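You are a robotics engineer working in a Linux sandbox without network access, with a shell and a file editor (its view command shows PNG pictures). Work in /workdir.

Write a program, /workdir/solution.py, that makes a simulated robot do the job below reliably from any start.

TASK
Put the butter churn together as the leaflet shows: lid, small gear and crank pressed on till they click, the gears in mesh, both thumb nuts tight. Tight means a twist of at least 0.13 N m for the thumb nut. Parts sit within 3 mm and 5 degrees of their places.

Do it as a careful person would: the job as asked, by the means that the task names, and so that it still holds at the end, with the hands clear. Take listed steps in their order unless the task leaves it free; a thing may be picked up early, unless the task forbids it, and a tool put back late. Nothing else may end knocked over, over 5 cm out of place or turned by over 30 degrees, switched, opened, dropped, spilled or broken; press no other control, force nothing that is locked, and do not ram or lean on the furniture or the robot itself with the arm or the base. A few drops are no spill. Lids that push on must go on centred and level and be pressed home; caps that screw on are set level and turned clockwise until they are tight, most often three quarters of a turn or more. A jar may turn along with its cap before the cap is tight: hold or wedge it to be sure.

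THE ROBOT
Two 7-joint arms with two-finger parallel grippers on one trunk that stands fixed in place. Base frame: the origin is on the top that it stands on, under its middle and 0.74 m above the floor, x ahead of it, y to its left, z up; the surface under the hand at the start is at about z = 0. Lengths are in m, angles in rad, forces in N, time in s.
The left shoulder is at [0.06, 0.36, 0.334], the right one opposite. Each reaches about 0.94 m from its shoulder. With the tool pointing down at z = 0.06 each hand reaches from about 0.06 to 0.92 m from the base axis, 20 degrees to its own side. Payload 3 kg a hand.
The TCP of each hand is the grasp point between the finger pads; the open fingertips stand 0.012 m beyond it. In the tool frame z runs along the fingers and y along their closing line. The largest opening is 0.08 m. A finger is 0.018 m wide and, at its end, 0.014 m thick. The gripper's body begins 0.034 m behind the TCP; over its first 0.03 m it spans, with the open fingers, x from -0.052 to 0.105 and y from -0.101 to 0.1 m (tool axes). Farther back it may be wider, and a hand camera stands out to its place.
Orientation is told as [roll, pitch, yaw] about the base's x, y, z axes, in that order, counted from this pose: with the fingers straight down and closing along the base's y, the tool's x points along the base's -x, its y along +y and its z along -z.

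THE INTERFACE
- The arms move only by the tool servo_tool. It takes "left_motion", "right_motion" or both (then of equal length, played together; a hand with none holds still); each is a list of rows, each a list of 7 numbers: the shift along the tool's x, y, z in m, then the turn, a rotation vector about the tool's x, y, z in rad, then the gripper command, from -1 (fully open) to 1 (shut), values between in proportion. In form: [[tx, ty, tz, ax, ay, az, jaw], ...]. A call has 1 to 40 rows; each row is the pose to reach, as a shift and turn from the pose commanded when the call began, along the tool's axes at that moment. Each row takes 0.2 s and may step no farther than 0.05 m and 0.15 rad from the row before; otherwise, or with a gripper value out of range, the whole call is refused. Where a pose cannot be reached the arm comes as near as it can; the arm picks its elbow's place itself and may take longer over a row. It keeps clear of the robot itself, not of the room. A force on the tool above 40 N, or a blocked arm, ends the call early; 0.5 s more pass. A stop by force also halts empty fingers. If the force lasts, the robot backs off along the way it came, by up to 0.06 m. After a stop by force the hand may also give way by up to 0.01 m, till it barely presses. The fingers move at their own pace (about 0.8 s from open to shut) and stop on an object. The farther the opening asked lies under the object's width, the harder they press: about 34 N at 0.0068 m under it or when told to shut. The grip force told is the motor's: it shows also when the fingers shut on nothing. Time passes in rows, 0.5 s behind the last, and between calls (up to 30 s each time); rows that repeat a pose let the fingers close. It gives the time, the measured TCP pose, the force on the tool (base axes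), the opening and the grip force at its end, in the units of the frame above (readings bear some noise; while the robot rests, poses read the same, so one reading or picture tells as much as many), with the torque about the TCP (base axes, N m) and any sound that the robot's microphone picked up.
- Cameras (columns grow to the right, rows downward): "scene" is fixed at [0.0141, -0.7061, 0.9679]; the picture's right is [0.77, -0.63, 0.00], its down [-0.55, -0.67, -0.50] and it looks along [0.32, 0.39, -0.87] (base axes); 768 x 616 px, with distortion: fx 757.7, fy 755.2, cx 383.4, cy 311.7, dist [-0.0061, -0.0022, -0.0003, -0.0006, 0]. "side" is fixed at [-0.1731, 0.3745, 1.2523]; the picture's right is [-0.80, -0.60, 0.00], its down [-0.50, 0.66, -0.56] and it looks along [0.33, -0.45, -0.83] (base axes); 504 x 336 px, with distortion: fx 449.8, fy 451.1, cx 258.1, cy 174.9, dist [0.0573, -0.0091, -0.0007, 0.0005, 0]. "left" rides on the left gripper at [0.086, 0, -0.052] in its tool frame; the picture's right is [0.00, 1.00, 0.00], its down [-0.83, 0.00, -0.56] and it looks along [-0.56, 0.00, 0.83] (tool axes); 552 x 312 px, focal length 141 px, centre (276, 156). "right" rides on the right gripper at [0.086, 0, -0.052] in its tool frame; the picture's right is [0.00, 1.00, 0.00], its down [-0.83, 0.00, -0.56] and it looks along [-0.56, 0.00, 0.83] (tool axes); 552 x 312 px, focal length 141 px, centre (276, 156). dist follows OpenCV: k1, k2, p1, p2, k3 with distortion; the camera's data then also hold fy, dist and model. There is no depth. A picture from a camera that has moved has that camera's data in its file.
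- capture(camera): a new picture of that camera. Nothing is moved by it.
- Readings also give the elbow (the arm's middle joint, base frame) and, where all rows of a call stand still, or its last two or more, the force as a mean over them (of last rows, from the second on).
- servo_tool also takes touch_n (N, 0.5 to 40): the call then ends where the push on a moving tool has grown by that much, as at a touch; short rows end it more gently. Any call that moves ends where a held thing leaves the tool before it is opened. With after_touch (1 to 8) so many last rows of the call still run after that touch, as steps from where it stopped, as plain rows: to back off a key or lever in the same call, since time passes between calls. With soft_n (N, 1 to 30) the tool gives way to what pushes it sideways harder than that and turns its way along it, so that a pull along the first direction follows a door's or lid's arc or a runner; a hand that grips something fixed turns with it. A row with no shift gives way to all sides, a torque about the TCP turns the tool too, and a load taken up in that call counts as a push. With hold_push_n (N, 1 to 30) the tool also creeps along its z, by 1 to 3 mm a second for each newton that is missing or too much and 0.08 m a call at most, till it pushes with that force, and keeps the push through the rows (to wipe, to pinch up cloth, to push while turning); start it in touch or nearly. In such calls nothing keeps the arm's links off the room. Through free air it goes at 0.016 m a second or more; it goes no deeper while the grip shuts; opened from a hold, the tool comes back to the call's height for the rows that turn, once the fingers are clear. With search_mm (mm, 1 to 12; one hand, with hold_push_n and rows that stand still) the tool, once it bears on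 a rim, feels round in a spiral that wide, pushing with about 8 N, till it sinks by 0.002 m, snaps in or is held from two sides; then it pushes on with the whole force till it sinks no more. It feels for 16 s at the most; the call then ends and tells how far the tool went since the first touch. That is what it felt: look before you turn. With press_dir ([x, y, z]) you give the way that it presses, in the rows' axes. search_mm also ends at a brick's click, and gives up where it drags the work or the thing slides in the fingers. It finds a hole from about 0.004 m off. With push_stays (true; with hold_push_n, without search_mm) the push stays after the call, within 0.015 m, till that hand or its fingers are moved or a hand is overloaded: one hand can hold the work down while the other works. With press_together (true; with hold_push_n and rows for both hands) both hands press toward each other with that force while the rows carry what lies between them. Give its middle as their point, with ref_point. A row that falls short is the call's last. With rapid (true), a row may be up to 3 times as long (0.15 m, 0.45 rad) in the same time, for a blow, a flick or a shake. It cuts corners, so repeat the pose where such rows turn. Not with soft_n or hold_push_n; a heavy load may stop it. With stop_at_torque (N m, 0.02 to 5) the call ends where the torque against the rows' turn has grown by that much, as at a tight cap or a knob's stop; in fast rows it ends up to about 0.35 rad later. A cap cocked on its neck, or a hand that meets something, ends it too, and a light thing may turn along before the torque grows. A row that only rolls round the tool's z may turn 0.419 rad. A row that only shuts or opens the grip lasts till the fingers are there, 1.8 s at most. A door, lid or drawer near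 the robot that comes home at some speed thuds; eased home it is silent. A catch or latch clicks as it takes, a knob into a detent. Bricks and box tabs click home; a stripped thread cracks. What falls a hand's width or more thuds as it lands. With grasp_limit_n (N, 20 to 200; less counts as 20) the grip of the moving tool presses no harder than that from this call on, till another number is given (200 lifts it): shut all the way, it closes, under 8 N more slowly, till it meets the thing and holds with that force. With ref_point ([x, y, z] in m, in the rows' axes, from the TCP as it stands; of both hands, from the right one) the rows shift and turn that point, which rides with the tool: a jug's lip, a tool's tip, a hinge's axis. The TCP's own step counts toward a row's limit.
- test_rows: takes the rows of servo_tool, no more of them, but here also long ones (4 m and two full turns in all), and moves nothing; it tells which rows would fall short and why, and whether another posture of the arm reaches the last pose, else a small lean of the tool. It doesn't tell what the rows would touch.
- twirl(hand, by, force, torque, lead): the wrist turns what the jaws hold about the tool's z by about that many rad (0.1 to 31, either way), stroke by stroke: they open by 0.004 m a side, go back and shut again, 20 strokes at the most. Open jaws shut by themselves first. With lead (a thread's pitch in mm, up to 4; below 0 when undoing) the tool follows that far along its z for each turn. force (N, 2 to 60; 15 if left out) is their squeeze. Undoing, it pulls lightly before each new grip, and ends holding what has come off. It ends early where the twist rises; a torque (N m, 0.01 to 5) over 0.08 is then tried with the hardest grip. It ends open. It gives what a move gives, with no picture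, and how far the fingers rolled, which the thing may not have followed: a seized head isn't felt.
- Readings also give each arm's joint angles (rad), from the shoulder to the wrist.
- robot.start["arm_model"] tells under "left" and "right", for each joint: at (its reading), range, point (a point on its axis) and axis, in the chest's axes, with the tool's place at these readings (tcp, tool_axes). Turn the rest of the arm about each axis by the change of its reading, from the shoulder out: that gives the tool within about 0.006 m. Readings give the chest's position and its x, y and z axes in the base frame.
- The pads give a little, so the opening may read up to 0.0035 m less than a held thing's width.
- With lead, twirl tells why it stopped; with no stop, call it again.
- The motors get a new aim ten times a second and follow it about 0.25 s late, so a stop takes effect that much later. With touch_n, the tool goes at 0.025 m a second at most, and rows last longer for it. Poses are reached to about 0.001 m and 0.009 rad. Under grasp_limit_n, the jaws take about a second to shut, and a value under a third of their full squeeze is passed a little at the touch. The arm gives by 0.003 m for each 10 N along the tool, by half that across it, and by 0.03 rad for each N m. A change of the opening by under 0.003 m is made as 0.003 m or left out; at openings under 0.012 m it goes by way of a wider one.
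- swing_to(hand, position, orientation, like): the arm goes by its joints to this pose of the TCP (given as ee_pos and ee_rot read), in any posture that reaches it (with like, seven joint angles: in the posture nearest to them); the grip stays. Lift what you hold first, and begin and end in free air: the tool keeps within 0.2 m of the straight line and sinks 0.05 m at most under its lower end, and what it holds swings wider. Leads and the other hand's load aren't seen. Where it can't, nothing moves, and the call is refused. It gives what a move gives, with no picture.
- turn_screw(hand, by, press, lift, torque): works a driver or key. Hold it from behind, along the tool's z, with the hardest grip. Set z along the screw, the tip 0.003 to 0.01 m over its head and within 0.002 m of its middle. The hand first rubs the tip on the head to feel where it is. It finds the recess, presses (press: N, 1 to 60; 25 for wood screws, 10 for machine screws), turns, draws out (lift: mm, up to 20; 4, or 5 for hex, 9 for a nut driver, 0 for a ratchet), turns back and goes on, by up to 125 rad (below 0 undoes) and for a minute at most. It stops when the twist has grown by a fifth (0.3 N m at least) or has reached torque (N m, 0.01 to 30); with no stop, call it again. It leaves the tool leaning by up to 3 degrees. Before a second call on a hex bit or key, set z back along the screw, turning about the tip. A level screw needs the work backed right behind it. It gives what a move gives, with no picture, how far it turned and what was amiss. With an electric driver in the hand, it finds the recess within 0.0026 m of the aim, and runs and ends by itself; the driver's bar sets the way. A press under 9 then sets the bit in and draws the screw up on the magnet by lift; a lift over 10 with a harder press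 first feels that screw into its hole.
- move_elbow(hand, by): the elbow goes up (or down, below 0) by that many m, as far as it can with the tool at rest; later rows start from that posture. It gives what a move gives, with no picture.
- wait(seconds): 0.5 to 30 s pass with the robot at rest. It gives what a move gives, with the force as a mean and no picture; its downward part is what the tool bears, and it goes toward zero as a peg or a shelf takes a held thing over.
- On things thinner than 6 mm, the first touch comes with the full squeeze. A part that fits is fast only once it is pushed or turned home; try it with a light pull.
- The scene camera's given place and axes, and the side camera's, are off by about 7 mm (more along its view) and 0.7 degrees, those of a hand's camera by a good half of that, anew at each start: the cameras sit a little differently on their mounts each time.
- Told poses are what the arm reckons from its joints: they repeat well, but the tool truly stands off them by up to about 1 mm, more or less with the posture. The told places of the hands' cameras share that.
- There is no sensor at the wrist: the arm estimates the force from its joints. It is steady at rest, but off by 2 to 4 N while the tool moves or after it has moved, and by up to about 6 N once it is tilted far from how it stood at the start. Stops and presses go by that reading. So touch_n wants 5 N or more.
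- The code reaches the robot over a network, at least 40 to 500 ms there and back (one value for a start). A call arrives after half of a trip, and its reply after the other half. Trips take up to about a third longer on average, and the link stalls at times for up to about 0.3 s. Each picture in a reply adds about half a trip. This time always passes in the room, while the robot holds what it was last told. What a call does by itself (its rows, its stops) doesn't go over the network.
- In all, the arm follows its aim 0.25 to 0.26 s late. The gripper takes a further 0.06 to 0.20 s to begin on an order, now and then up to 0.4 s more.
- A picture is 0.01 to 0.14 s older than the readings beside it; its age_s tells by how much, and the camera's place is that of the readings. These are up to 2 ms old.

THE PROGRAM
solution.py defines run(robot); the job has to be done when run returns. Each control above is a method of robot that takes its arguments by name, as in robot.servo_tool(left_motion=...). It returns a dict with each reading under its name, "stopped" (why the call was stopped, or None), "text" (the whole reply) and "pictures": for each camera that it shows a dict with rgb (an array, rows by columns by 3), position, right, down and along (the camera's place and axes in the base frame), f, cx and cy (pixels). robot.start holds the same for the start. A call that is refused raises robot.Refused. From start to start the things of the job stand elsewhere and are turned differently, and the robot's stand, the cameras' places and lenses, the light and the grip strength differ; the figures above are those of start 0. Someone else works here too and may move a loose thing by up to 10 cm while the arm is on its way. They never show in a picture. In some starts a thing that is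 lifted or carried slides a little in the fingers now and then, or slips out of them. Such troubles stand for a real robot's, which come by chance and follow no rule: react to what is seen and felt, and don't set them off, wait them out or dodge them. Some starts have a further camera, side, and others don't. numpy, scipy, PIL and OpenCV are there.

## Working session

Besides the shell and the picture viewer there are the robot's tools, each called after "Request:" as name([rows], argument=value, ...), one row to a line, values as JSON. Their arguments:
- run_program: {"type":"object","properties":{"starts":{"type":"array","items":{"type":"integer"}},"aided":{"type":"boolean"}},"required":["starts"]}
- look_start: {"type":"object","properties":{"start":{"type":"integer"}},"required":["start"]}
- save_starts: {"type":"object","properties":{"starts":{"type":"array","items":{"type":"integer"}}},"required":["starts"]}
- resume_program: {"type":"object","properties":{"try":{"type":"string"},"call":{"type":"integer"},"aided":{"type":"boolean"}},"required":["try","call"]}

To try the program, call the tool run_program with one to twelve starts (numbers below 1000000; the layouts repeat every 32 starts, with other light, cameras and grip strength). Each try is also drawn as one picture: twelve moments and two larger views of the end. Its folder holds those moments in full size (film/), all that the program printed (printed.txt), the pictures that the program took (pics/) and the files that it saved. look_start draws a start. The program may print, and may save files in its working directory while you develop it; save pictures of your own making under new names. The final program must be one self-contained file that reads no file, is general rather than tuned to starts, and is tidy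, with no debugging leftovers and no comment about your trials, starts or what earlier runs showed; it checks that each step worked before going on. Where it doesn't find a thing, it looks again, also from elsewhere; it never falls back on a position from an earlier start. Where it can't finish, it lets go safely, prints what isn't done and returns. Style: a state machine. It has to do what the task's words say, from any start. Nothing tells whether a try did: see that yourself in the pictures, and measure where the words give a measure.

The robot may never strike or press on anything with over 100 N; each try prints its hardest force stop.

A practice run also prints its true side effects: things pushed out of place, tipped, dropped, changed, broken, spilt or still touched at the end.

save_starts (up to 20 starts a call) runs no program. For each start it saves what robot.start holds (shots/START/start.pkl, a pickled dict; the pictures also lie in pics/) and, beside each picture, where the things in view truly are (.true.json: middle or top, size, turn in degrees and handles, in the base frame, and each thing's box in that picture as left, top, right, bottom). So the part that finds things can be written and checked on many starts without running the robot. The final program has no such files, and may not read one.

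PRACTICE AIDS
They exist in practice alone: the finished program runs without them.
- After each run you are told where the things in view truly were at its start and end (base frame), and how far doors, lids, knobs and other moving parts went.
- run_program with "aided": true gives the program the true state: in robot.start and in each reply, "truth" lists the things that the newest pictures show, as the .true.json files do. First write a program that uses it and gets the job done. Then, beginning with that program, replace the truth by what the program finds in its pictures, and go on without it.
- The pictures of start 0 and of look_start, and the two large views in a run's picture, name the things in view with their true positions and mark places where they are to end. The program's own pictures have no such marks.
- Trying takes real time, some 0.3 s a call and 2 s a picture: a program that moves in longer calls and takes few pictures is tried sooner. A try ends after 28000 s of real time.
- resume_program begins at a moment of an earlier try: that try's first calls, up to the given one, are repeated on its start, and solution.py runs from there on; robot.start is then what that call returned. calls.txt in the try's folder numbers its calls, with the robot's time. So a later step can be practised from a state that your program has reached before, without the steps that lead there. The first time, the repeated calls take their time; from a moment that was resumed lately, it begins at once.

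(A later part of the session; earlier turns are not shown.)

```bash
cd /workdir; wc -l src/*.py; cat dev/mk.sh; cat src/a_head.py src/b_shapes.py
```

```text
   95 src/a_head.py
  312 src/b_shapes.py
  120 src/c_kin.py
  116 src/d_arm.py
  174 src/e_room.py
  252 src/f_plan.py
  197 src/g_see.py
  336 src/h_find.py
  401 src/i_job.py
 2003 total
cd /workdir; cat src/[a-i]_*.py dev/logger.py > solution.py; python -m pyflakes solution.py 2>/dev/null || python -c "import ast;ast.parse(open('solution.py').read())"
"""Puts the butter churn together with two arms, from what their cameras show.

Lengths are in metres, angles in radians, poses are 4 x 4 matrices in the base frame.
The tables of shapes are written in millimetres.
"""
from copy import copy
from dataclasses import dataclass, replace
from enum import Enum, auto
from functools import cache, cached_property
from itertools import product
from operator import itemgetter

import cv2
import numpy as np
from scipy.spatial.distance import cdist
from scipy.spatial.transform import Rotation

MM = 1e-3
DEG = np.pi / 180
first = itemgetter(0)


class Trouble(Exception):
    """A step did not work out; the state machine decides what to do about it."""


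class Blocked(Trouble):
    """There is no clear way to where an arm was to go; it has not set out."""


# ---------------------------------------------------------------- poses

def shift(x=0.0, y=0.0, z=0.0):
    pose = np.eye(4)
    pose[:3, 3] = x, y, z
    return pose


def turn(x=0.0, y=0.0, z=0.0):
    pose = np.eye(4)
    pose[:3, :3] = cv2.Rodrigues(np.array([x, y, z], float))[0]
    return pose


def inverse(pose):
    return np.linalg.inv(pose)


def apply(pose, points):
    return np.asarray(points) @ pose[:3, :3].T + pose[:3, 3]


def rotvec(pose):
    return Rotation.from_matrix(pose[..., :3, :3]).as_rotvec()


def heading(pose):
    return np.arctan2(pose[1, 0], pose[0, 0])


def tilt(pose):
    return np.arccos(np.clip(pose[2, 2], -1, 1))


def wrap(angle):
    return (angle + np.pi) % (2 * np.pi) - np.pi


def length(vectors):
    return np.sqrt(np.einsum("...i,...i", vectors, vectors))


def unit(vectors):
    return vectors / np.maximum(length(vectors), 1e-12)[..., None]


def grid(*axes):
    return np.stack(np.meshgrid(*axes, indexing="ij"), -1).reshape(-1, len(axes))


def beads(start, end, radius, count):
    """A row of spheres (x, y, z, radius)."""
    return np.c_[np.linspace(start, end, count), np.full(count, radius)]


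DOWN = turn(y=np.pi)
ROUND = np.arange(0, 360, 15) * DEG
OUTWARDS = np.c_[np.cos(ROUND), np.sin(ROUND), 0 * ROUND]


def pointing(x, y, z, yaw, lean=0.0):
    """The tool's pose, fingers down; a lean above zero raises the hand's camera."""
    return shift(x, y, z) @ turn(z=yaw) @ turn(y=lean) @ DOWN


# ---------------------------------------------------------------- shapes

def _outside(*excess):
    """Signed distance from how far a point exceeds each of a solid's bounds."""
    excess = np.stack(excess)
    return np.sqrt((np.maximum(excess, 0) ** 2).sum(0)) + np.minimum(excess.max(0), 0)


def _slab(origin, rays, low, high):
    """Where rays enter and leave the space between two bounds."""
    rays = np.where(np.abs(rays) < 1e-9, 1e-9, rays)
    first, second = (low - origin) / rays, (high - origin) / rays
    return np.minimum(first, second), np.maximum(first, second)


def _line(start, end, step):
    """Points along an edge, each with the edge's direction."""
    start, end = np.asarray(start), np.asarray(end)
    count = int(length(end - start) / step) + 1
    shares = (np.arange(count)[:, None] + 0.5) / count
    return np.c_[start + shares * (end - start), np.tile(unit(end - start), (count, 1))]


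class Round:
    """An upright cylinder. Its edges that show are named by b(ottom), s(ides) and t(op)."""

    def __init__(self, radius, bottom, top, colour=None, edges="bst", x=0.0, y=0.0):
        self.radius, self.colour, self.edges = radius * MM, colour, edges
        self.low, self.high = np.array([(x - radius, y - radius, bottom), (x + radius, y + radius, top)]) * MM

    @property
    def middle(self):
        return (self.low + self.high)[:2] / 2

    def corners(self):
        return np.vstack([(*self.middle, z) + self.radius * OUTWARDS for z in (self.low[2], self.high[2])])

    def distance(self, p):
        return _outside(length(p[..., :2] - self.middle) - self.radius,
                        np.maximum(self.low[2] - p[..., 2], p[..., 2] - self.high[2]))

    def hit(self, origin, rays):
        start = origin[:2] - self.middle
        speed = (rays[:, :2] ** 2).sum(1) + 1e-12
        nearest = -(rays[:, :2] @ start) / speed
        half = nearest ** 2 - (start @ start - self.radius ** 2) / speed
        enter, leave = _slab(origin[2], rays[:, 2], self.low[2], self.high[2])
        enter = np.maximum(enter, nearest - np.sqrt(np.abs(half)))
        leave = np.minimum(leave, nearest + np.sqrt(np.abs(half)))
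        return np.where((half > 0) & (enter < leave) & (enter > 0), enter, np.inf)

    def outline(self, eye, step):
        angles = np.linspace(0, 2 * np.pi, int(2 * np.pi * self.radius / step) + 4, endpoint=False)
        cos, sin = np.cos(angles), np.sin(angles)
        ring = self.middle + self.radius * np.c_[cos, sin]
        rows = [np.c_[ring, 0 * cos + z, -sin, cos, 0 * cos]
                for z, name in ((self.low[2], "b"), (self.high[2], "t")) if name in self.edges]
        x, y = eye[:2] - self.middle
        if "s" in self.edges and np.hypot(x, y) > self.radius:
            for angle in np.arctan2(y, x) + np.array([-1, 1]) * np.arccos(self.radius / np.hypot(x, y)):
                foot = self.middle + self.radius * np.array([np.cos(angle), np.sin(angle)])
                rows.append(_line([*foot, self.low[2]], [*foot, self.high[2]], step))
        return rows


class Block:
    """A box along its part's axes. Its edges that show are named as a cylinder's."""

    def __init__(self, xs, ys, zs, colour=None, edges="bst"):
        self.low, self.high = np.array([xs, ys, zs]).T * MM
        self.colour, self.edges = colour, edges

    def corners(self):
        return grid(*np.c_[self.low, self.high])

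    def distance(self, p):
        return _outside(*np.moveaxis(np.maximum(self.low - p, p - self.high), -1, 0))

    def hit(self, origin, rays):
        enter, leave = _slab(origin, rays, self.low, self.high)
        enter = enter.max(1)
        return np.where((enter < leave.min(1)) & (enter > 0), enter, np.inf)

    def outline(self, eye, step):
        (x0, y0, z0), (x1, y1, z1) = self.low, self.high
        corners = [(x0, y0), (x1, y0), (x1, y1), (x0, y1)]
        return [_line(start, end, step) for a, b in zip(corners, corners[1:] + corners[:1])
                for name, start, end in (("b", (*a, z0), (*b, z0)), ("s", (*a, z0), (*a, z1)),
                                         ("t", (*a, z1), (*b, z1))) if name in self.edges]


class Balls:
    """A set of spheres (x, y, z, radius)."""

    colour = None

    def __init__(self, spheres):
        self.centres, self.radii = spheres[:, :3], spheres[:, 3]
        self.low = (self.centres - self.radii[:, None]).min(0)
        self.high = (self.centres + self.radii[:, None]).max(0)

    def distance(self, p):
        return (cdist(p, self.centres) - self.radii).min(1)

    def hit(self, origin, rays):
        offsets = self.centres - origin
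        nearest = rays @ offsets.T
        half = nearest ** 2 - (offsets ** 2).sum(1) + self.radii ** 2
        enter = nearest - np.sqrt(np.abs(half))
        return np.where((half > 0) & (enter > 0), enter, np.inf).min(1)


class Shape:
    """Solids that move together."""

    def __init__(self, *solids):
        self.solids = solids
        self.bounds = Block(*np.c_[np.min([s.low for s in solids], 0), np.max([s.high for s in solids], 0)] / MM)

    def distance(self, pose, points, limit=np.inf):
        """How far the points are from it; beyond the limit, a lower bound will do."""
        local = apply(inverse(pose), points)
        distances = self.bounds.distance(local)
        near = distances < limit
        if near.any():
            distances[near] = np.min([solid.distance(local[near]) for solid in self.solids], 0)
        return distances

    def hit(self, pose, origin, rays, through=()):
        """How far rays of unit length go before they meet it; they go through solids of the given colours."""
        origin, rays = apply(inverse(pose), origin), rays @ pose[:3, :3]
        enter, leave = _slab(origin, rays, self.bounds.low, self.bounds.high)
        near = enter.max(1) <= leave.min(1)
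        depths = np.full(len(rays), np.inf)
        for solid in self.solids:
            if solid.colour not in through:
                depths[near] = np.minimum(depths[near], solid.hit(origin, rays[near]))
        return depths

    def spheres(self):
        """Spheres that cover it roughly."""
        size = self.bounds.high - self.bounds.low
        counts = np.ceil(size / max(0.02, size.max() / 5))
        centres = self.bounds.low + (grid(*map(np.arange, counts)) + 0.5) * size / counts
        radius = 0.6 * (size / counts).max()
        centres = centres[self.distance(np.eye(4), centres) < radius]
        return np.c_[centres, np.full(len(centres), radius)]


# ---------------------------------------------------------------- the parts and their places

@dataclass
class Grip:
    """Where the middle of the pads goes, and the closing line; without one, any way round the part's axis.

    Not with every grip can the part be put on, or be taken when it has fallen over.
    """
    point: tuple
    width: float
    across: tuple = None
    fits: bool = True
    fallen: bool = True

    def line(self, pose):
        """The closing line on a part in that pose, or None if any will do."""
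        if self.across:
            return pose[:3, :3] @ self.across
        return np.cross(pose[:3, 2], (0, 0, 1)) if abs(pose[2, 2]) < 0.9 else None


class Kind(Shape):
    """A part: its solids, its grips and how it may rest.

    Each tilt at rest is given in degrees, between the least and the most tilt from which it surely settles so.
    """

    def __init__(self, name, solids, grips=(), tilts=((0, 0, 20),), symmetry=0, twist=0):
        super().__init__(*solids)
        self.name, self.grips, self.symmetry = name, grips, symmetry
        self.corners = np.vstack([solid.corners() for solid in solids])
        self.middle = (self.bounds.low + self.bounds.high) / 2
        self.size = length(self.bounds.high - self.bounds.low)
        self.basins = np.abs(tilts) * DEG
        rests = [turn(x=rest * DEG) @ turn(z=twist * DEG) for _, rest, _ in tilts]
        self.rests = [self.lowering(rest) @ rest for rest in rests]

    def lowering(self, pose):
        """The shift that brings it from that pose down to the table."""
        return shift(z=-apply(pose, self.corners)[:, 2].min())

    def settle(self, pose):
        """The pose in which it comes to rest when let go in that one, and whether that outcome is sure."""
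        excess, rest = min((max(least - tilt(pose), tilt(pose) - most), rest) for least, rest, most in self.basins)
        pivot = shift(*apply(pose, self.middle))
        pose = pivot @ turn(*unit(np.cross((0, 0, 1), pose[:3, 2])) * (rest - tilt(pose))) @ inverse(pivot) @ pose
        return self.lowering(pose) @ pose, excess < 0.5 * DEG

    @cached_property
    def samples(self):
        """Points spread through its solids, by colour; the larger a solid looks, the more it has. A lid hides glass."""
        spread = (np.arange(1, 200)[:, None] * (0.8192, 0.671, 0.5497) + 0.5) % 1
        found = {}
        for solid in self.solids:
            size = np.sort(solid.high - solid.low)
            points = solid.low + spread * (solid.high - solid.low)
            points = points[solid.distance(points) < -min(size[0] / 5, 2 * MM)][:int(min(np.sqrt(size[1] * size[2]), 0.15) / MM / 2)]
            if solid.colour:
                found[solid.colour] = np.vstack([found.get(solid.colour, points[:0]), points])
        return {colour: points for colour, points in found.items() if colour != "glass" or "pale" not in found}


def _post(radius, bottom, top, colour, edges="bst", ys=0.0):
    return [Round(radius, bottom, top, colour, edges, x, ys) for x in (-42, 42)]


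AXIS = (0, 0, 1)
LEAFLET = Kind("leaflet", [Block((-210, 210), (-3, 3), (0, 328), "pale"), Block((-210, 210), (0, 70), (60, 290))],
               tilts=[(-36, -36, -36)], symmetry=1)
LEAFLET_HEIGHT = 0.265
JAR = Kind("jar", [Round(58, 0, 125, "glass"), Round(54, 8, 125, "glass", "t")])
PADDLE = Kind("paddle", [Block((-51.5, 51.5), (-3, 3), (0, 62), "wood"), Block((-3, 3), (-51.5, 51.5), (0, 62), "wood"),
                         Round(4, 62, 147.5, "steel", "st")],
              [Grip((0, 0, 133), 8)], [(0, 0, 23), (80, 90, 95), (105, 112, 120)], symmetry=4, twist=45)
LID = Kind("lid", [Round(60.8, 8, 12.5, "pale", "t"), Round(54, 0, 8, edges=""), Round(11.2, 12.5, 20, "brass", "b"),
                   Round(11.9, 20, 24.9, "brass", "st"), Round(4.4, 20, 25, edges="t"), Round(7.9, 13, 24.6, "brass", y=36),
                   Round(3, 25, 43, "steel", "st", y=36), *_post(2.9, 13, 67.5, "steel", "st")],
           [Grip((0, 0, 21.7), 23)], symmetry=1)
SMALL_GEAR = Kind("small gear", [Round(13, 0, 8, "brass", "b"), Round(7.7, 8, 16.2, "brass", "st"), Round(4, 0, 16.1, edges="bt")],
                  [Grip((0, 0, 16), 15, fallen=False), Grip((0, 0, 4), 25.5, fits=False), Grip((0, 0, 8), 16, AXIS, False)],
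                  [(0, 0, 50), (78, 90, 94), (116, 124, 140), (160, 180, 180)])
LARGE_GEAR = Kind("large gear", [Round(24.5, 0, 8, "red"), Round(9, 8, 20, "red", "s"), Round(9, 20, 45.6, "steel"),
                                 Round(7.1, 45.6, 47.4, edges="t"), Round(4.9, 47.4, 56.3, "steel", "st")],
                  [Grip((0, 0, 39), 17.5)], [(0, 0, 45), (95, 112.5, 125)])
SLEEVE = Kind("sleeve", [Round(7.7, 0, 31.9, "black"), Round(3.7, 0, 31.9, edges="bt")],
              [Grip((0, 0, 29), 15), Grip((0, 0, 16), 31.5, AXIS, False)], [(0, 0, 15), (60, 90, 120)])
BRIDGE = Kind("bridge", [Block((-54, 54), (-11, 11), (0, 9), "green"), Block((-16, 16), (11, 52), (0, 9), "green"),
                         Round(12.3, 0, 9, edges="t", y=36), Round(9.4, 0, 9, edges="t", y=36), *_post(6.1, 0, 9.1, None, "t"),
                         *_post(3.1, 0, 9.1, None, "t")],
              [Grip((0, 20.5, 8.7), 62.5, (0, 1, 0)), Grip((0, 26, 8.7), 31.5, (1, 0, 0))], symmetry=1)
NUT = Kind("thumb nut", [Round(12.1, 3.7, 13, "brass"), Round(7, 0, 3.7, "brass", "bs"), Round(3, 0, 13, edges="bt")],
           [Grip((0, 0, 10.2), 24), Grip((0, 0, 6.5), 12.5, AXIS, False)], [(0, 0, 50), (75, 90, 111), (135, 180, 180)])
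CRANK = Kind("crank", [Round(11.2, 20, 34, "wood", "s", 57.5), Round(6.5, 4, 39, "wood", "", 57.5),
                       Round(9.9, 0, 15.7, "steel"), Block((0, 64), (-7, 7), (0, 4), "steel")],
             [Grip((0, 0, 10.7), 20, (0, 1, 0)), Grip((57.5, 0, 28), 21, (1, 0, 0), fits=False)],
             [(66, 81, 96), (-66, -81, -96), (0, 0, 30)], symmetry=1)


@dataclass
class Step:
    """A step of the leaflet: the part's foot in the churn's frame, and its height where the part first meets the churn."""
    kind: Kind
    seat: tuple
    entry: float
    clicks: bool = False
    thread: float = 0.0

    def pose(self):
        return shift(*np.array(self.seat) * MM)


STEPS = [Step(PADDLE, (0, 0, 8), 125), Step(LID, (0, 0, 117), 156, True), Step(SMALL_GEAR, (0, 0, 143), 156, True),
         Step(LARGE_GEAR, (0, 36, 142), 161), Step(SLEEVE, (42, 0, 130), 185), Step(SLEEVE, (-42, 0, 130), 185),
         Step(BRIDGE, (0, 0, 162), 199), Step(NUT, (42, 0, 171), 185, thread=6), Step(NUT, (-42, 0, 171), 185, thread=6),
         Step(CRANK, (0, 36, 190), 199, True)]


def moved(solid, offset):
    twin = copy(solid)
    twin.low, twin.high = solid.low + offset, solid.high + offset
    return twin


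@cache
def churn_after(count):
    """The jar with that many parts on. Of the paddle, which may stand turned any way, it has the shaft alone."""
    solids = [moved(solid, step.pose()[:3, 3]) for step in STEPS[:count]
              for solid in (step.kind.solids[-1:] if step.kind is PADDLE else step.kind.solids)]
    return Kind("churn", [*solids[1:], *JAR.solids, *solids[:1]], symmetry=int(count > 1))


@dataclass(eq=False)
class Thing:
    """A shape at a place, the room that the arms leave round it, and how often the eyes have revised how it rests."""
    kind: Shape
    pose: np.ndarray
    margin: float = 0.006
    revisions: int = 0

    @property
    def upright(self):
        return self.pose[2, 2] > 0.99

    @property
    def centre(self):
        return apply(self.pose, self.kind.middle)

    def turned(self, angle, about=None):
        """Its pose after a turn on the table, about its centre or another point."""
        pivot = shift(*(self.centre if about is None else about))
        return pivot @ turn(z=angle) @ inverse(pivot) @ self.pose

    def way_from(self, pose):
        """How far it has come from that pose, with any turn that shows."""
        axes = [0, 2] if self.kind.symmetry == 1 else [2]
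        return length(self.centre - apply(pose, self.kind.middle)) + 0.03 * length((self.pose - pose)[:3, axes].T).max()

    def rim(self):
        """The points of its footprint that lie farthest out, all the way round."""
        footprint = apply(self.pose, self.kind.corners) * (1, 1, 0)
        return footprint[(footprint @ OUTWARDS.T).argmax(0)]
```

```bash
cd /workdir; cat src/i_job.py | head -420
```

```text
# ---------------------------------------------------------------- the job

class State(Enum):
    START = auto()
    SURVEY = auto()
    PLAN = auto()
    PICK = auto()
    STAGE = auto()
    AIM = auto()
    SEAT = auto()
    TURN_OVER = auto()
    PRESS = auto()
    MAKE_ROOM = auto()
    TIGHTEN = auto()
    CHECK = auto()
    REGRIP = auto()
    RECOVER = auto()
    FINISH = auto()
    END = auto()


class Job:
    """The state machine. Each state is the method of its name, which returns the next state."""

    MOST_TROUBLES = 12
    MOST_STATES = 400
    TIGHT = 0.13
    PITCH = 1 * MM / (2 * np.pi)

    def __init__(self, robot):
        self.robot = robot
        self.room = Room([Arm(robot, name) for name in ("left", "right")])
        self.eyes = Eyes(robot, self.room)
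        self.planner = Planner(self.room)
        self.done = self.troubles = 0
        self.choice = self.lane = self.berth = self.last_berth = self.part = None
        self.turned = 0.0

    def run(self):
        state = State.START
        for count in range(self.MOST_STATES):
            DEBUG("state", state.name, self.done)
            try:
                state = getattr(self, state.name.lower())()
            except Blocked as trouble:
                DEBUG("blocked", str(trouble))
                self.troubles += 0.2
                retry = {State.PICK: State.PLAN, State.AIM: State.AIM, State.STAGE: State.STAGE}
                state = retry.get(state, State.RECOVER) if self.troubles < self.MOST_TROUBLES else State.RECOVER
            except (Trouble, self.robot.Refused) as trouble:
                print(f"{state.name.lower()}: {trouble}")
                self.troubles += 1
                state = State.RECOVER
            if state is State.END or self.troubles > self.MOST_TROUBLES + 3:
                break
        left = [step.kind.name for step in STEPS[self.done:]]
        print("Not done: " + ", ".join(left) if left else "The butter churn is put together.")

    @property
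    def step(self):
        return STEPS[self.done]

    @property
    def arm(self):
        return self.lane.arm

    def loose(self, kind):
        return [thing for thing in self.room.things if thing.kind is kind]

    def reach(self, lane):
        """Goes to the top of a lane. One that could not be reached is not chosen again."""
        self.room.barred.append(lane)
        self.room.travel(lane.arm, lane.posture)
        self.lane = lane
        lane.arm.move(lane.top)
        self.room.barred.pop()

    def rise(self):
        """Goes straight up to the height of the lane's top."""
        self.arm.move(shift(z=max(self.lane.top[2, 3] - self.arm.pose[2, 3], 0)) @ self.arm.pose)

    def seat_for(self, pose):
        """The step's place on the churn; a part that may be turned any way stays turned as it is."""
        seat = self.room.churn.pose @ self.step.pose()
        return seat if self.step.kind is BRIDGE else shift(*seat[:3, 3]) @ turn(z=heading(pose))

    def goal(self, rise=0.0):
        """The tool's pose with the held part that high above its place."""
        return shift(z=rise) @ self.seat_for(self.arm.pose @ self.arm.hold) @ inverse(self.arm.hold)

    def height(self):
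        """How high the held part is above its place."""
        return (self.arm.pose @ self.arm.hold)[2, 3] - self.step.seat[2] * MM

    def let_go(self):
        self.part = Thing(self.arm.load.kind, self.arm.pose @ self.arm.hold)
        self.arm.relax()
        self.arm.open(self.arm.grip.width * MM + SPARE)

    def take(self, thing, grip, pose):
        """Comes down to a thing and shuts the fingers, which draw it to their middle."""
        arm = self.arm
        arm.settle(shift(z=0.025) @ pose)
        touched = arm.probe(pose, 9, 4 * MM)
        if arm.miss(pose) > (2.5 if touched else 4) * MM:
            raise Trouble(f"the hand did not get down to the {thing.kind.name}")
        arm.shut()
        hold = inverse(arm.pose) @ thing.pose
        arm.hold, arm.grip = shift(y=-apply(hold, np.array(grip.point) * MM)[1]) @ hold, grip
        DEBUG("take", round(arm.gap / MM, 1), (arm.hold[:3, 3] / MM).round(1))
        if abs(arm.gap - grip.width * MM) > 2 * MM:
            raise Trouble(f"the fingers did not close on the {thing.kind.name}")
        arm.load = thing

    # ------------------------------------------------------------ states

    def start(self):
        room = self.room
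        room.table = find_table(self.eyes.first, room.arms)
        for arm in room.arms:
            if arm.pose[2, 3] < 0.33:
                arm.move(shift(z=0.34 - arm.pose[2, 3]) @ arm.pose)
            arm.parked = arm.posture
        for arm in room.arms[::-1]:
            room.park(arm, room.table.pose[:3, 3])
        return State.SURVEY

    def survey(self):
        churn, wanted = churn_after(self.done), [step.kind for step in STEPS[self.done:]]
        order = [PADDLE, LID, churn, LARGE_GEAR, BRIDGE, CRANK, SLEEVE, NUT, SMALL_GEAR]
        missing = self.eyes.survey([LEAFLET] + sorted(wanted + [churn], key=order.index))
        DEBUG("mounts", [arm.mount for arm in self.room.arms])
        DEBUG("survey", [kind.name for kind in missing], [(t.kind.name, t.pose) for t in self.room.things])
        if LEAFLET in missing or churn in missing:
            raise Trouble("the jar or the leaflet was not found")
        self.room.churn = self.loose(churn)[0]
        self.room.churn.margin = 2 * MM
        if self.step.kind in missing and self.last_berth:
            self.berth, self.last_berth = self.last_berth, None
            return State.REGRIP
        return State.PLAN

    def plan(self):
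        if self.done == len(STEPS):
            return State.FINISH
        if not self.loose(self.step.kind):
            self.troubles += 2
            raise Trouble(f"the {self.step.kind.name} was not found")
        self.choice = self.planner.choose(self.step, self.loose(self.step.kind))
        self.berth, self.turned = None, 0.0
        self.choice.lane.arm.sounds = ""
        return State.PICK

    def pick(self):
        thing, grip, lane = self.choice.thing, self.choice.grip, self.choice.lane
        lane.arm.open(grip.width * MM + SPARE)
        self.reach(lane)
        planned = thing.pose
        if not self.eyes.review(self.arm, thing):
            return State.PLAN
        for _ in range(3):
            self.arm.move(shift(z=HOVER) @ follow(lane.pose, grip, planned, thing.pose))
            view = self.eyes.look(self.arm)
            way = self.eyes.locate(thing, view)
            if way > 8 * MM:
                self.rise()
                return State.PLAN
            if way < 2.5 * MM:
                break
        if thing.kind in (NUT, SMALL_GEAR):  # DEBUG
            DEBUG("gearlike", thing.kind.name, round(self.eyes.gear_like(thing, [view]), 2))
        try:
            self.take(thing, grip, follow(lane.pose, grip, planned, thing.pose))
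        except Trouble:
            self.eyes.doubt(thing, view)
            raise
        self.choice.lane.pose = self.arm.pose
        self.room.things.remove(thing)
        self.rise()
        return State.AIM if self.choice.direct else State.STAGE

    def stage(self):
        """Stands the held part up where it can be taken for its step."""
        arm = self.arm
        self.eyes.measure_hold(arm, self.eyes.look(arm))
        lane = self.planner.way_on(self.step, arm)
        self.reach(lane)
        if not self.eyes.review(arm, None):
            return State.STAGE
        self.set_down(lane.pose)
        self.part.pose = self.part.kind.settle(self.part.pose)[0]
        self.room.things.append(self.part)
        self.rise()
        return State.PLAN

    def set_down(self, pose):
        self.arm.move(shift(z=0.025) @ pose)
        if not self.arm.probe(shift(z=-0.012) @ pose, 6, 2 * MM):
            raise Trouble("the table was not felt under the part")
        self.let_go()

    def aim(self):
        """Brings the held part over its place, by looking at both in the same picture."""
        arm, step, churn = self.arm, self.step, self.room.churn
        lane = self.planner.fitting(arm, step, arm.grip, arm.hold)
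        if lane is None:
            return State.STAGE
        self.reach(lane)
        self.berth = self.last_berth = lane
        if not self.eyes.review(arm, churn):
            return State.AIM
        rise = (step.entry - step.seat[2]) * MM + LOOK_RISE
        for _ in range(3):
            arm.settle(self.goal(rise))
            view = self.eyes.look(arm)
            self.eyes.measure_hold(arm, view)
            if self.eyes.locate(churn, view) > 8 * MM:
                self.rise()
                return State.AIM
            DEBUG("aim", ((self.goal(rise) - arm.pose)[:3, 3] / MM).round(1))
            if arm.miss(self.goal(rise)) < 1.5 * MM:
                arm.settle(self.goal(rise - 0.01))
                return State.SEAT
        raise Trouble(f"the {step.kind.name} does not stay put in the fingers")

    def seat(self):
        """Lowers the part. Where it catches on the way, the hand feels round for the hole, or rocks it into mesh."""
        arm, step = self.arm, self.step
        rock = [(0, 0, 0, 0, 0, angle) for angle in 0.05 * np.r_[1:4, 4:-4:-1, -4:1]]
        for width in (4, 4, 6, 8, None):
            arm.probe(shift(z=-self.height() - 7 * MM) @ arm.pose, 10, 2.5 * MM)
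            DEBUG("seat", step.kind.name, round(self.height() / MM, 1), round(arm.push))
            if self.height() < -5 * MM:
                self.berth = None
                raise Trouble(f"the churn is not under the {step.kind.name}")
            if step.thread and not self.turned and self.height() < 2 * MM:
                return State.TURN_OVER
            if self.height() < (step.thread + 3.5) * MM:
                return State.PRESS if step.clicks else State.TIGHTEN if step.thread else State.CHECK
            if step.kind is LARGE_GEAR and self.height() < 12 * MM:
                arm.play(rock, hold_push_n=6)
            elif width:
                arm.play([np.zeros(6)] * 3, hold_push_n=6, search_mm=width)
            arm.relax()
        raise Trouble(f"the {step.kind.name} does not go on")

    def turn_over(self):
        """A nut that slides down its post without meeting the thread is upside down; it goes back to the table."""
        arm = self.arm
        arm.hold = inverse(arm.pose) @ self.seat_for(arm.pose @ arm.hold) @ NUT.rests[-1]
        self.berth = self.last_berth = None
        self.rise()
        return State.STAGE

    def press(self):
        arm = self.arm
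        for force in (28, 35, 39):
            if "snap" not in arm.sounds:
                arm.relax()
                arm.probe(shift(z=-0.02) @ arm.pose, force, MM)
                DEBUG("press", round(self.height() / MM, 1), round(arm.push), arm.sounds)
        if "snap" not in arm.sounds:
            raise Trouble(f"the {self.step.kind.name} did not click")
        return State.MAKE_ROOM if self.step.kind is LID else State.CHECK

    def make_room(self):
        """Slides the churn a little by its lid, if a part stands too close beside it to be taken."""
        arm, churn = self.arm, self.room.churn
        arm.relax()
        churn.pose = shift(*churn.pose[:3, 3]) @ turn(z=heading(arm.pose @ arm.hold))
        slide, before = self.planner.way_out(arm), arm.pose
        if slide is not None:
            arm.probe(slide @ before, 15, 4 * MM)
            churn.pose = shift(*(arm.pose - before)[:2, 3]) @ churn.pose
        return State.CHECK

    def tighten(self):
        """Turns the nut in long strokes while it runs free, then in short ones till they keep ending in a firm twist.

        One reading of the twist is too rough to go by, so what the readings exceed a tight twist by is added up.
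        """
        arm, sweep, thread = self.arm, min(self.lane.sweep, 4.9), self.step.thread * MM / self.PITCH
        self.let_go()
        down = Thing(NUT, shift(*self.part.pose[:2, 3], (self.step.seat[2] + 1.5) * MM))
        start = grasp_pose(down, arm.grip, heading(arm.pose @ DOWN), 0.0)
        excess, twist, stopped, mark = 0.0, 0.0, False, self.turned
        while excess < 2 * self.TIGHT:
            if self.turned > 1.6 * thread:
                raise Trouble("the thumb nut does not get tight")
            free = 0 if stopped or excess or twist > 0.75 * self.TIGHT else 0.88 * thread - self.turned
            angle = min(sweep, free) if free > 0.4 else 0.15 if twist > 1.5 * self.TIGHT else 0.35
            if self.turned - mark + angle > sweep:
                arm.roll(mark - self.turned)
                mark = self.turned
            arm.settle(start @ turn(z=self.turned - mark))
            if free > 0.4:
                twist, stopped = self.stroke(angle, 0.3, 4 * MM, stop_at_torque=0.22)
            else:
                twist, stopped = self.stroke(angle, 0.075, 9.5 * MM)
            excess = max(excess + min(twist - self.TIGHT, 1.5 * self.TIGHT), 0)
        return State.CHECK

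    def stroke(self, angle, pace, depth, **options):
        """Shuts the fingers, bears down so that the jar stays put, rolls the hand and lets go.

        Tells the twist that the fingers held at the end, and whether the stroke was cut short. The reading has an
        error that changes with every move of the arm, so the twist is what it loses as the fingers open.
        """
        arm, before = self.arm, self.arm.posture[6]
        down = [(0, 0, z, 0, 0, 0, 0.0) for z in np.linspace(0, depth, int(depth / 0.003) + 1)]
        rolls = [(0, 0, depth, 0, 0, roll) for roll in np.linspace(0, angle, int(angle / pace) + 2)[1:]]
        stopped = arm.play(down + rolls, **options)
        self.turned += abs(arm.posture[6] - before)
        gap, twist = arm.gap, arm.twist
        DEBUG("push", round(arm.push), round(arm.pose[2, 3] / MM, 1))
        arm.open(arm.grip.width * MM + SPARE)
        twist -= arm.twist
        DEBUG("stroke", round(self.turned, 1), stopped, round(twist, 2), round(gap / MM, 1), round(arm.pose[2, 3] / MM, 1))
        if not stopped:
            arm.play([(0, 0, -depth, 0, 0, 0)])
        if abs(gap - arm.grip.width * MM) > 2 * MM:
            raise Trouble("the thumb nut is not between the fingers")
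        return twist, stopped

    def inspect(self):
        """Looks at the churn from above the part's place, and tells how high the part sits there.

        The lid gives the churn its heading, and the twist on a nut may have turned it.
        """
        step, churn = self.step, self.room.churn
        view = self.eyes.look(self.arm)
        if step.kind is LID:
            churn.pose = shift(*churn.pose[:3, 3]) @ turn(z=heading(self.part.pose))
        turns = np.array([0, -12, -24] if step.thread else [0]) * DEG
        starts = [churn.turned(angle, self.part.centre) for angle in turns]
        before, churn.kind = churn.kind, churn_after(self.done + 1)
        _, score = self.eyes.likeliest(churn, [view], starts, 8 * MM)
        churn.kind = before
        self.part.pose = self.seat_for(self.part.pose)
        height = self.eyes.height_of(self.part, view)
        if height is None or score < Eyes.SEEN:
            raise Trouble(f"the {step.kind.name} does not show in its place")
        return height

    def check(self):
        """Lets go, and looks whether the part sits in its place."""
        if self.arm.load:
            self.let_go()
        self.arm.move(shift(z=0.04) @ self.arm.pose)
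        if self.inspect() > 2.8 * MM:
            raise Trouble(f"the {self.step.kind.name} sits too high")
        self.rise()
        self.done, self.berth, self.last_berth = self.done + 1, None, None
        self.room.churn.kind, self.room.barred = churn_after(self.done), []
        return State.PLAN

    def regrip(self):
        """Takes hold again of a part that may have stayed on the churn; a round one from whichever side is best."""
        arm, berth, self.berth = self.berth.arm, self.berth, None
        arm.open(arm.grip.width * MM + SPARE)
        if not self.step.kind.symmetry:
            berth = self.planner.fitting(arm, self.step, arm.grip, arm.hold) or berth
        self.reach(berth)
        self.part = Thing(self.step.kind, berth.pose @ arm.hold)
        arm.move(self.goal(0.06))
        height = max(self.inspect(), 0.0)
        self.part.pose = shift(z=height) @ self.part.pose
        self.berth = berth
        self.take(self.part, arm.grip, self.goal(height))
        return State.SEAT

    def recover(self):
        """Frees the hand: a part that is nearly home stays there, any other goes back to where it was taken."""
        if self.lane:
            arm = self.arm
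            if arm.load and arm.gap < 3 * MM:
                arm.load = None
            else:
                self.room.barred.append(self.lane)
            if arm.load and not (self.berth and self.height() < 8 * MM):
                arm.grip, self.berth = replace(arm.grip, width=arm.gap / MM), None
                self.rise()
                self.reach(self.choice.lane)
                self.set_down(self.choice.lane.pose)
            arm.open(arm.gap + SPARE)
            self.rise()
            self.lane = None
        if self.troubles >= self.MOST_TROUBLES or self.done == len(STEPS):
            return State.FINISH
        return State.REGRIP if self.berth else State.SURVEY

    def finish(self):
        for arm in self.room.arms:
            self.room.swing(arm, arm.parked)
        return State.END


def run(robot):
    Job(robot).run()
```

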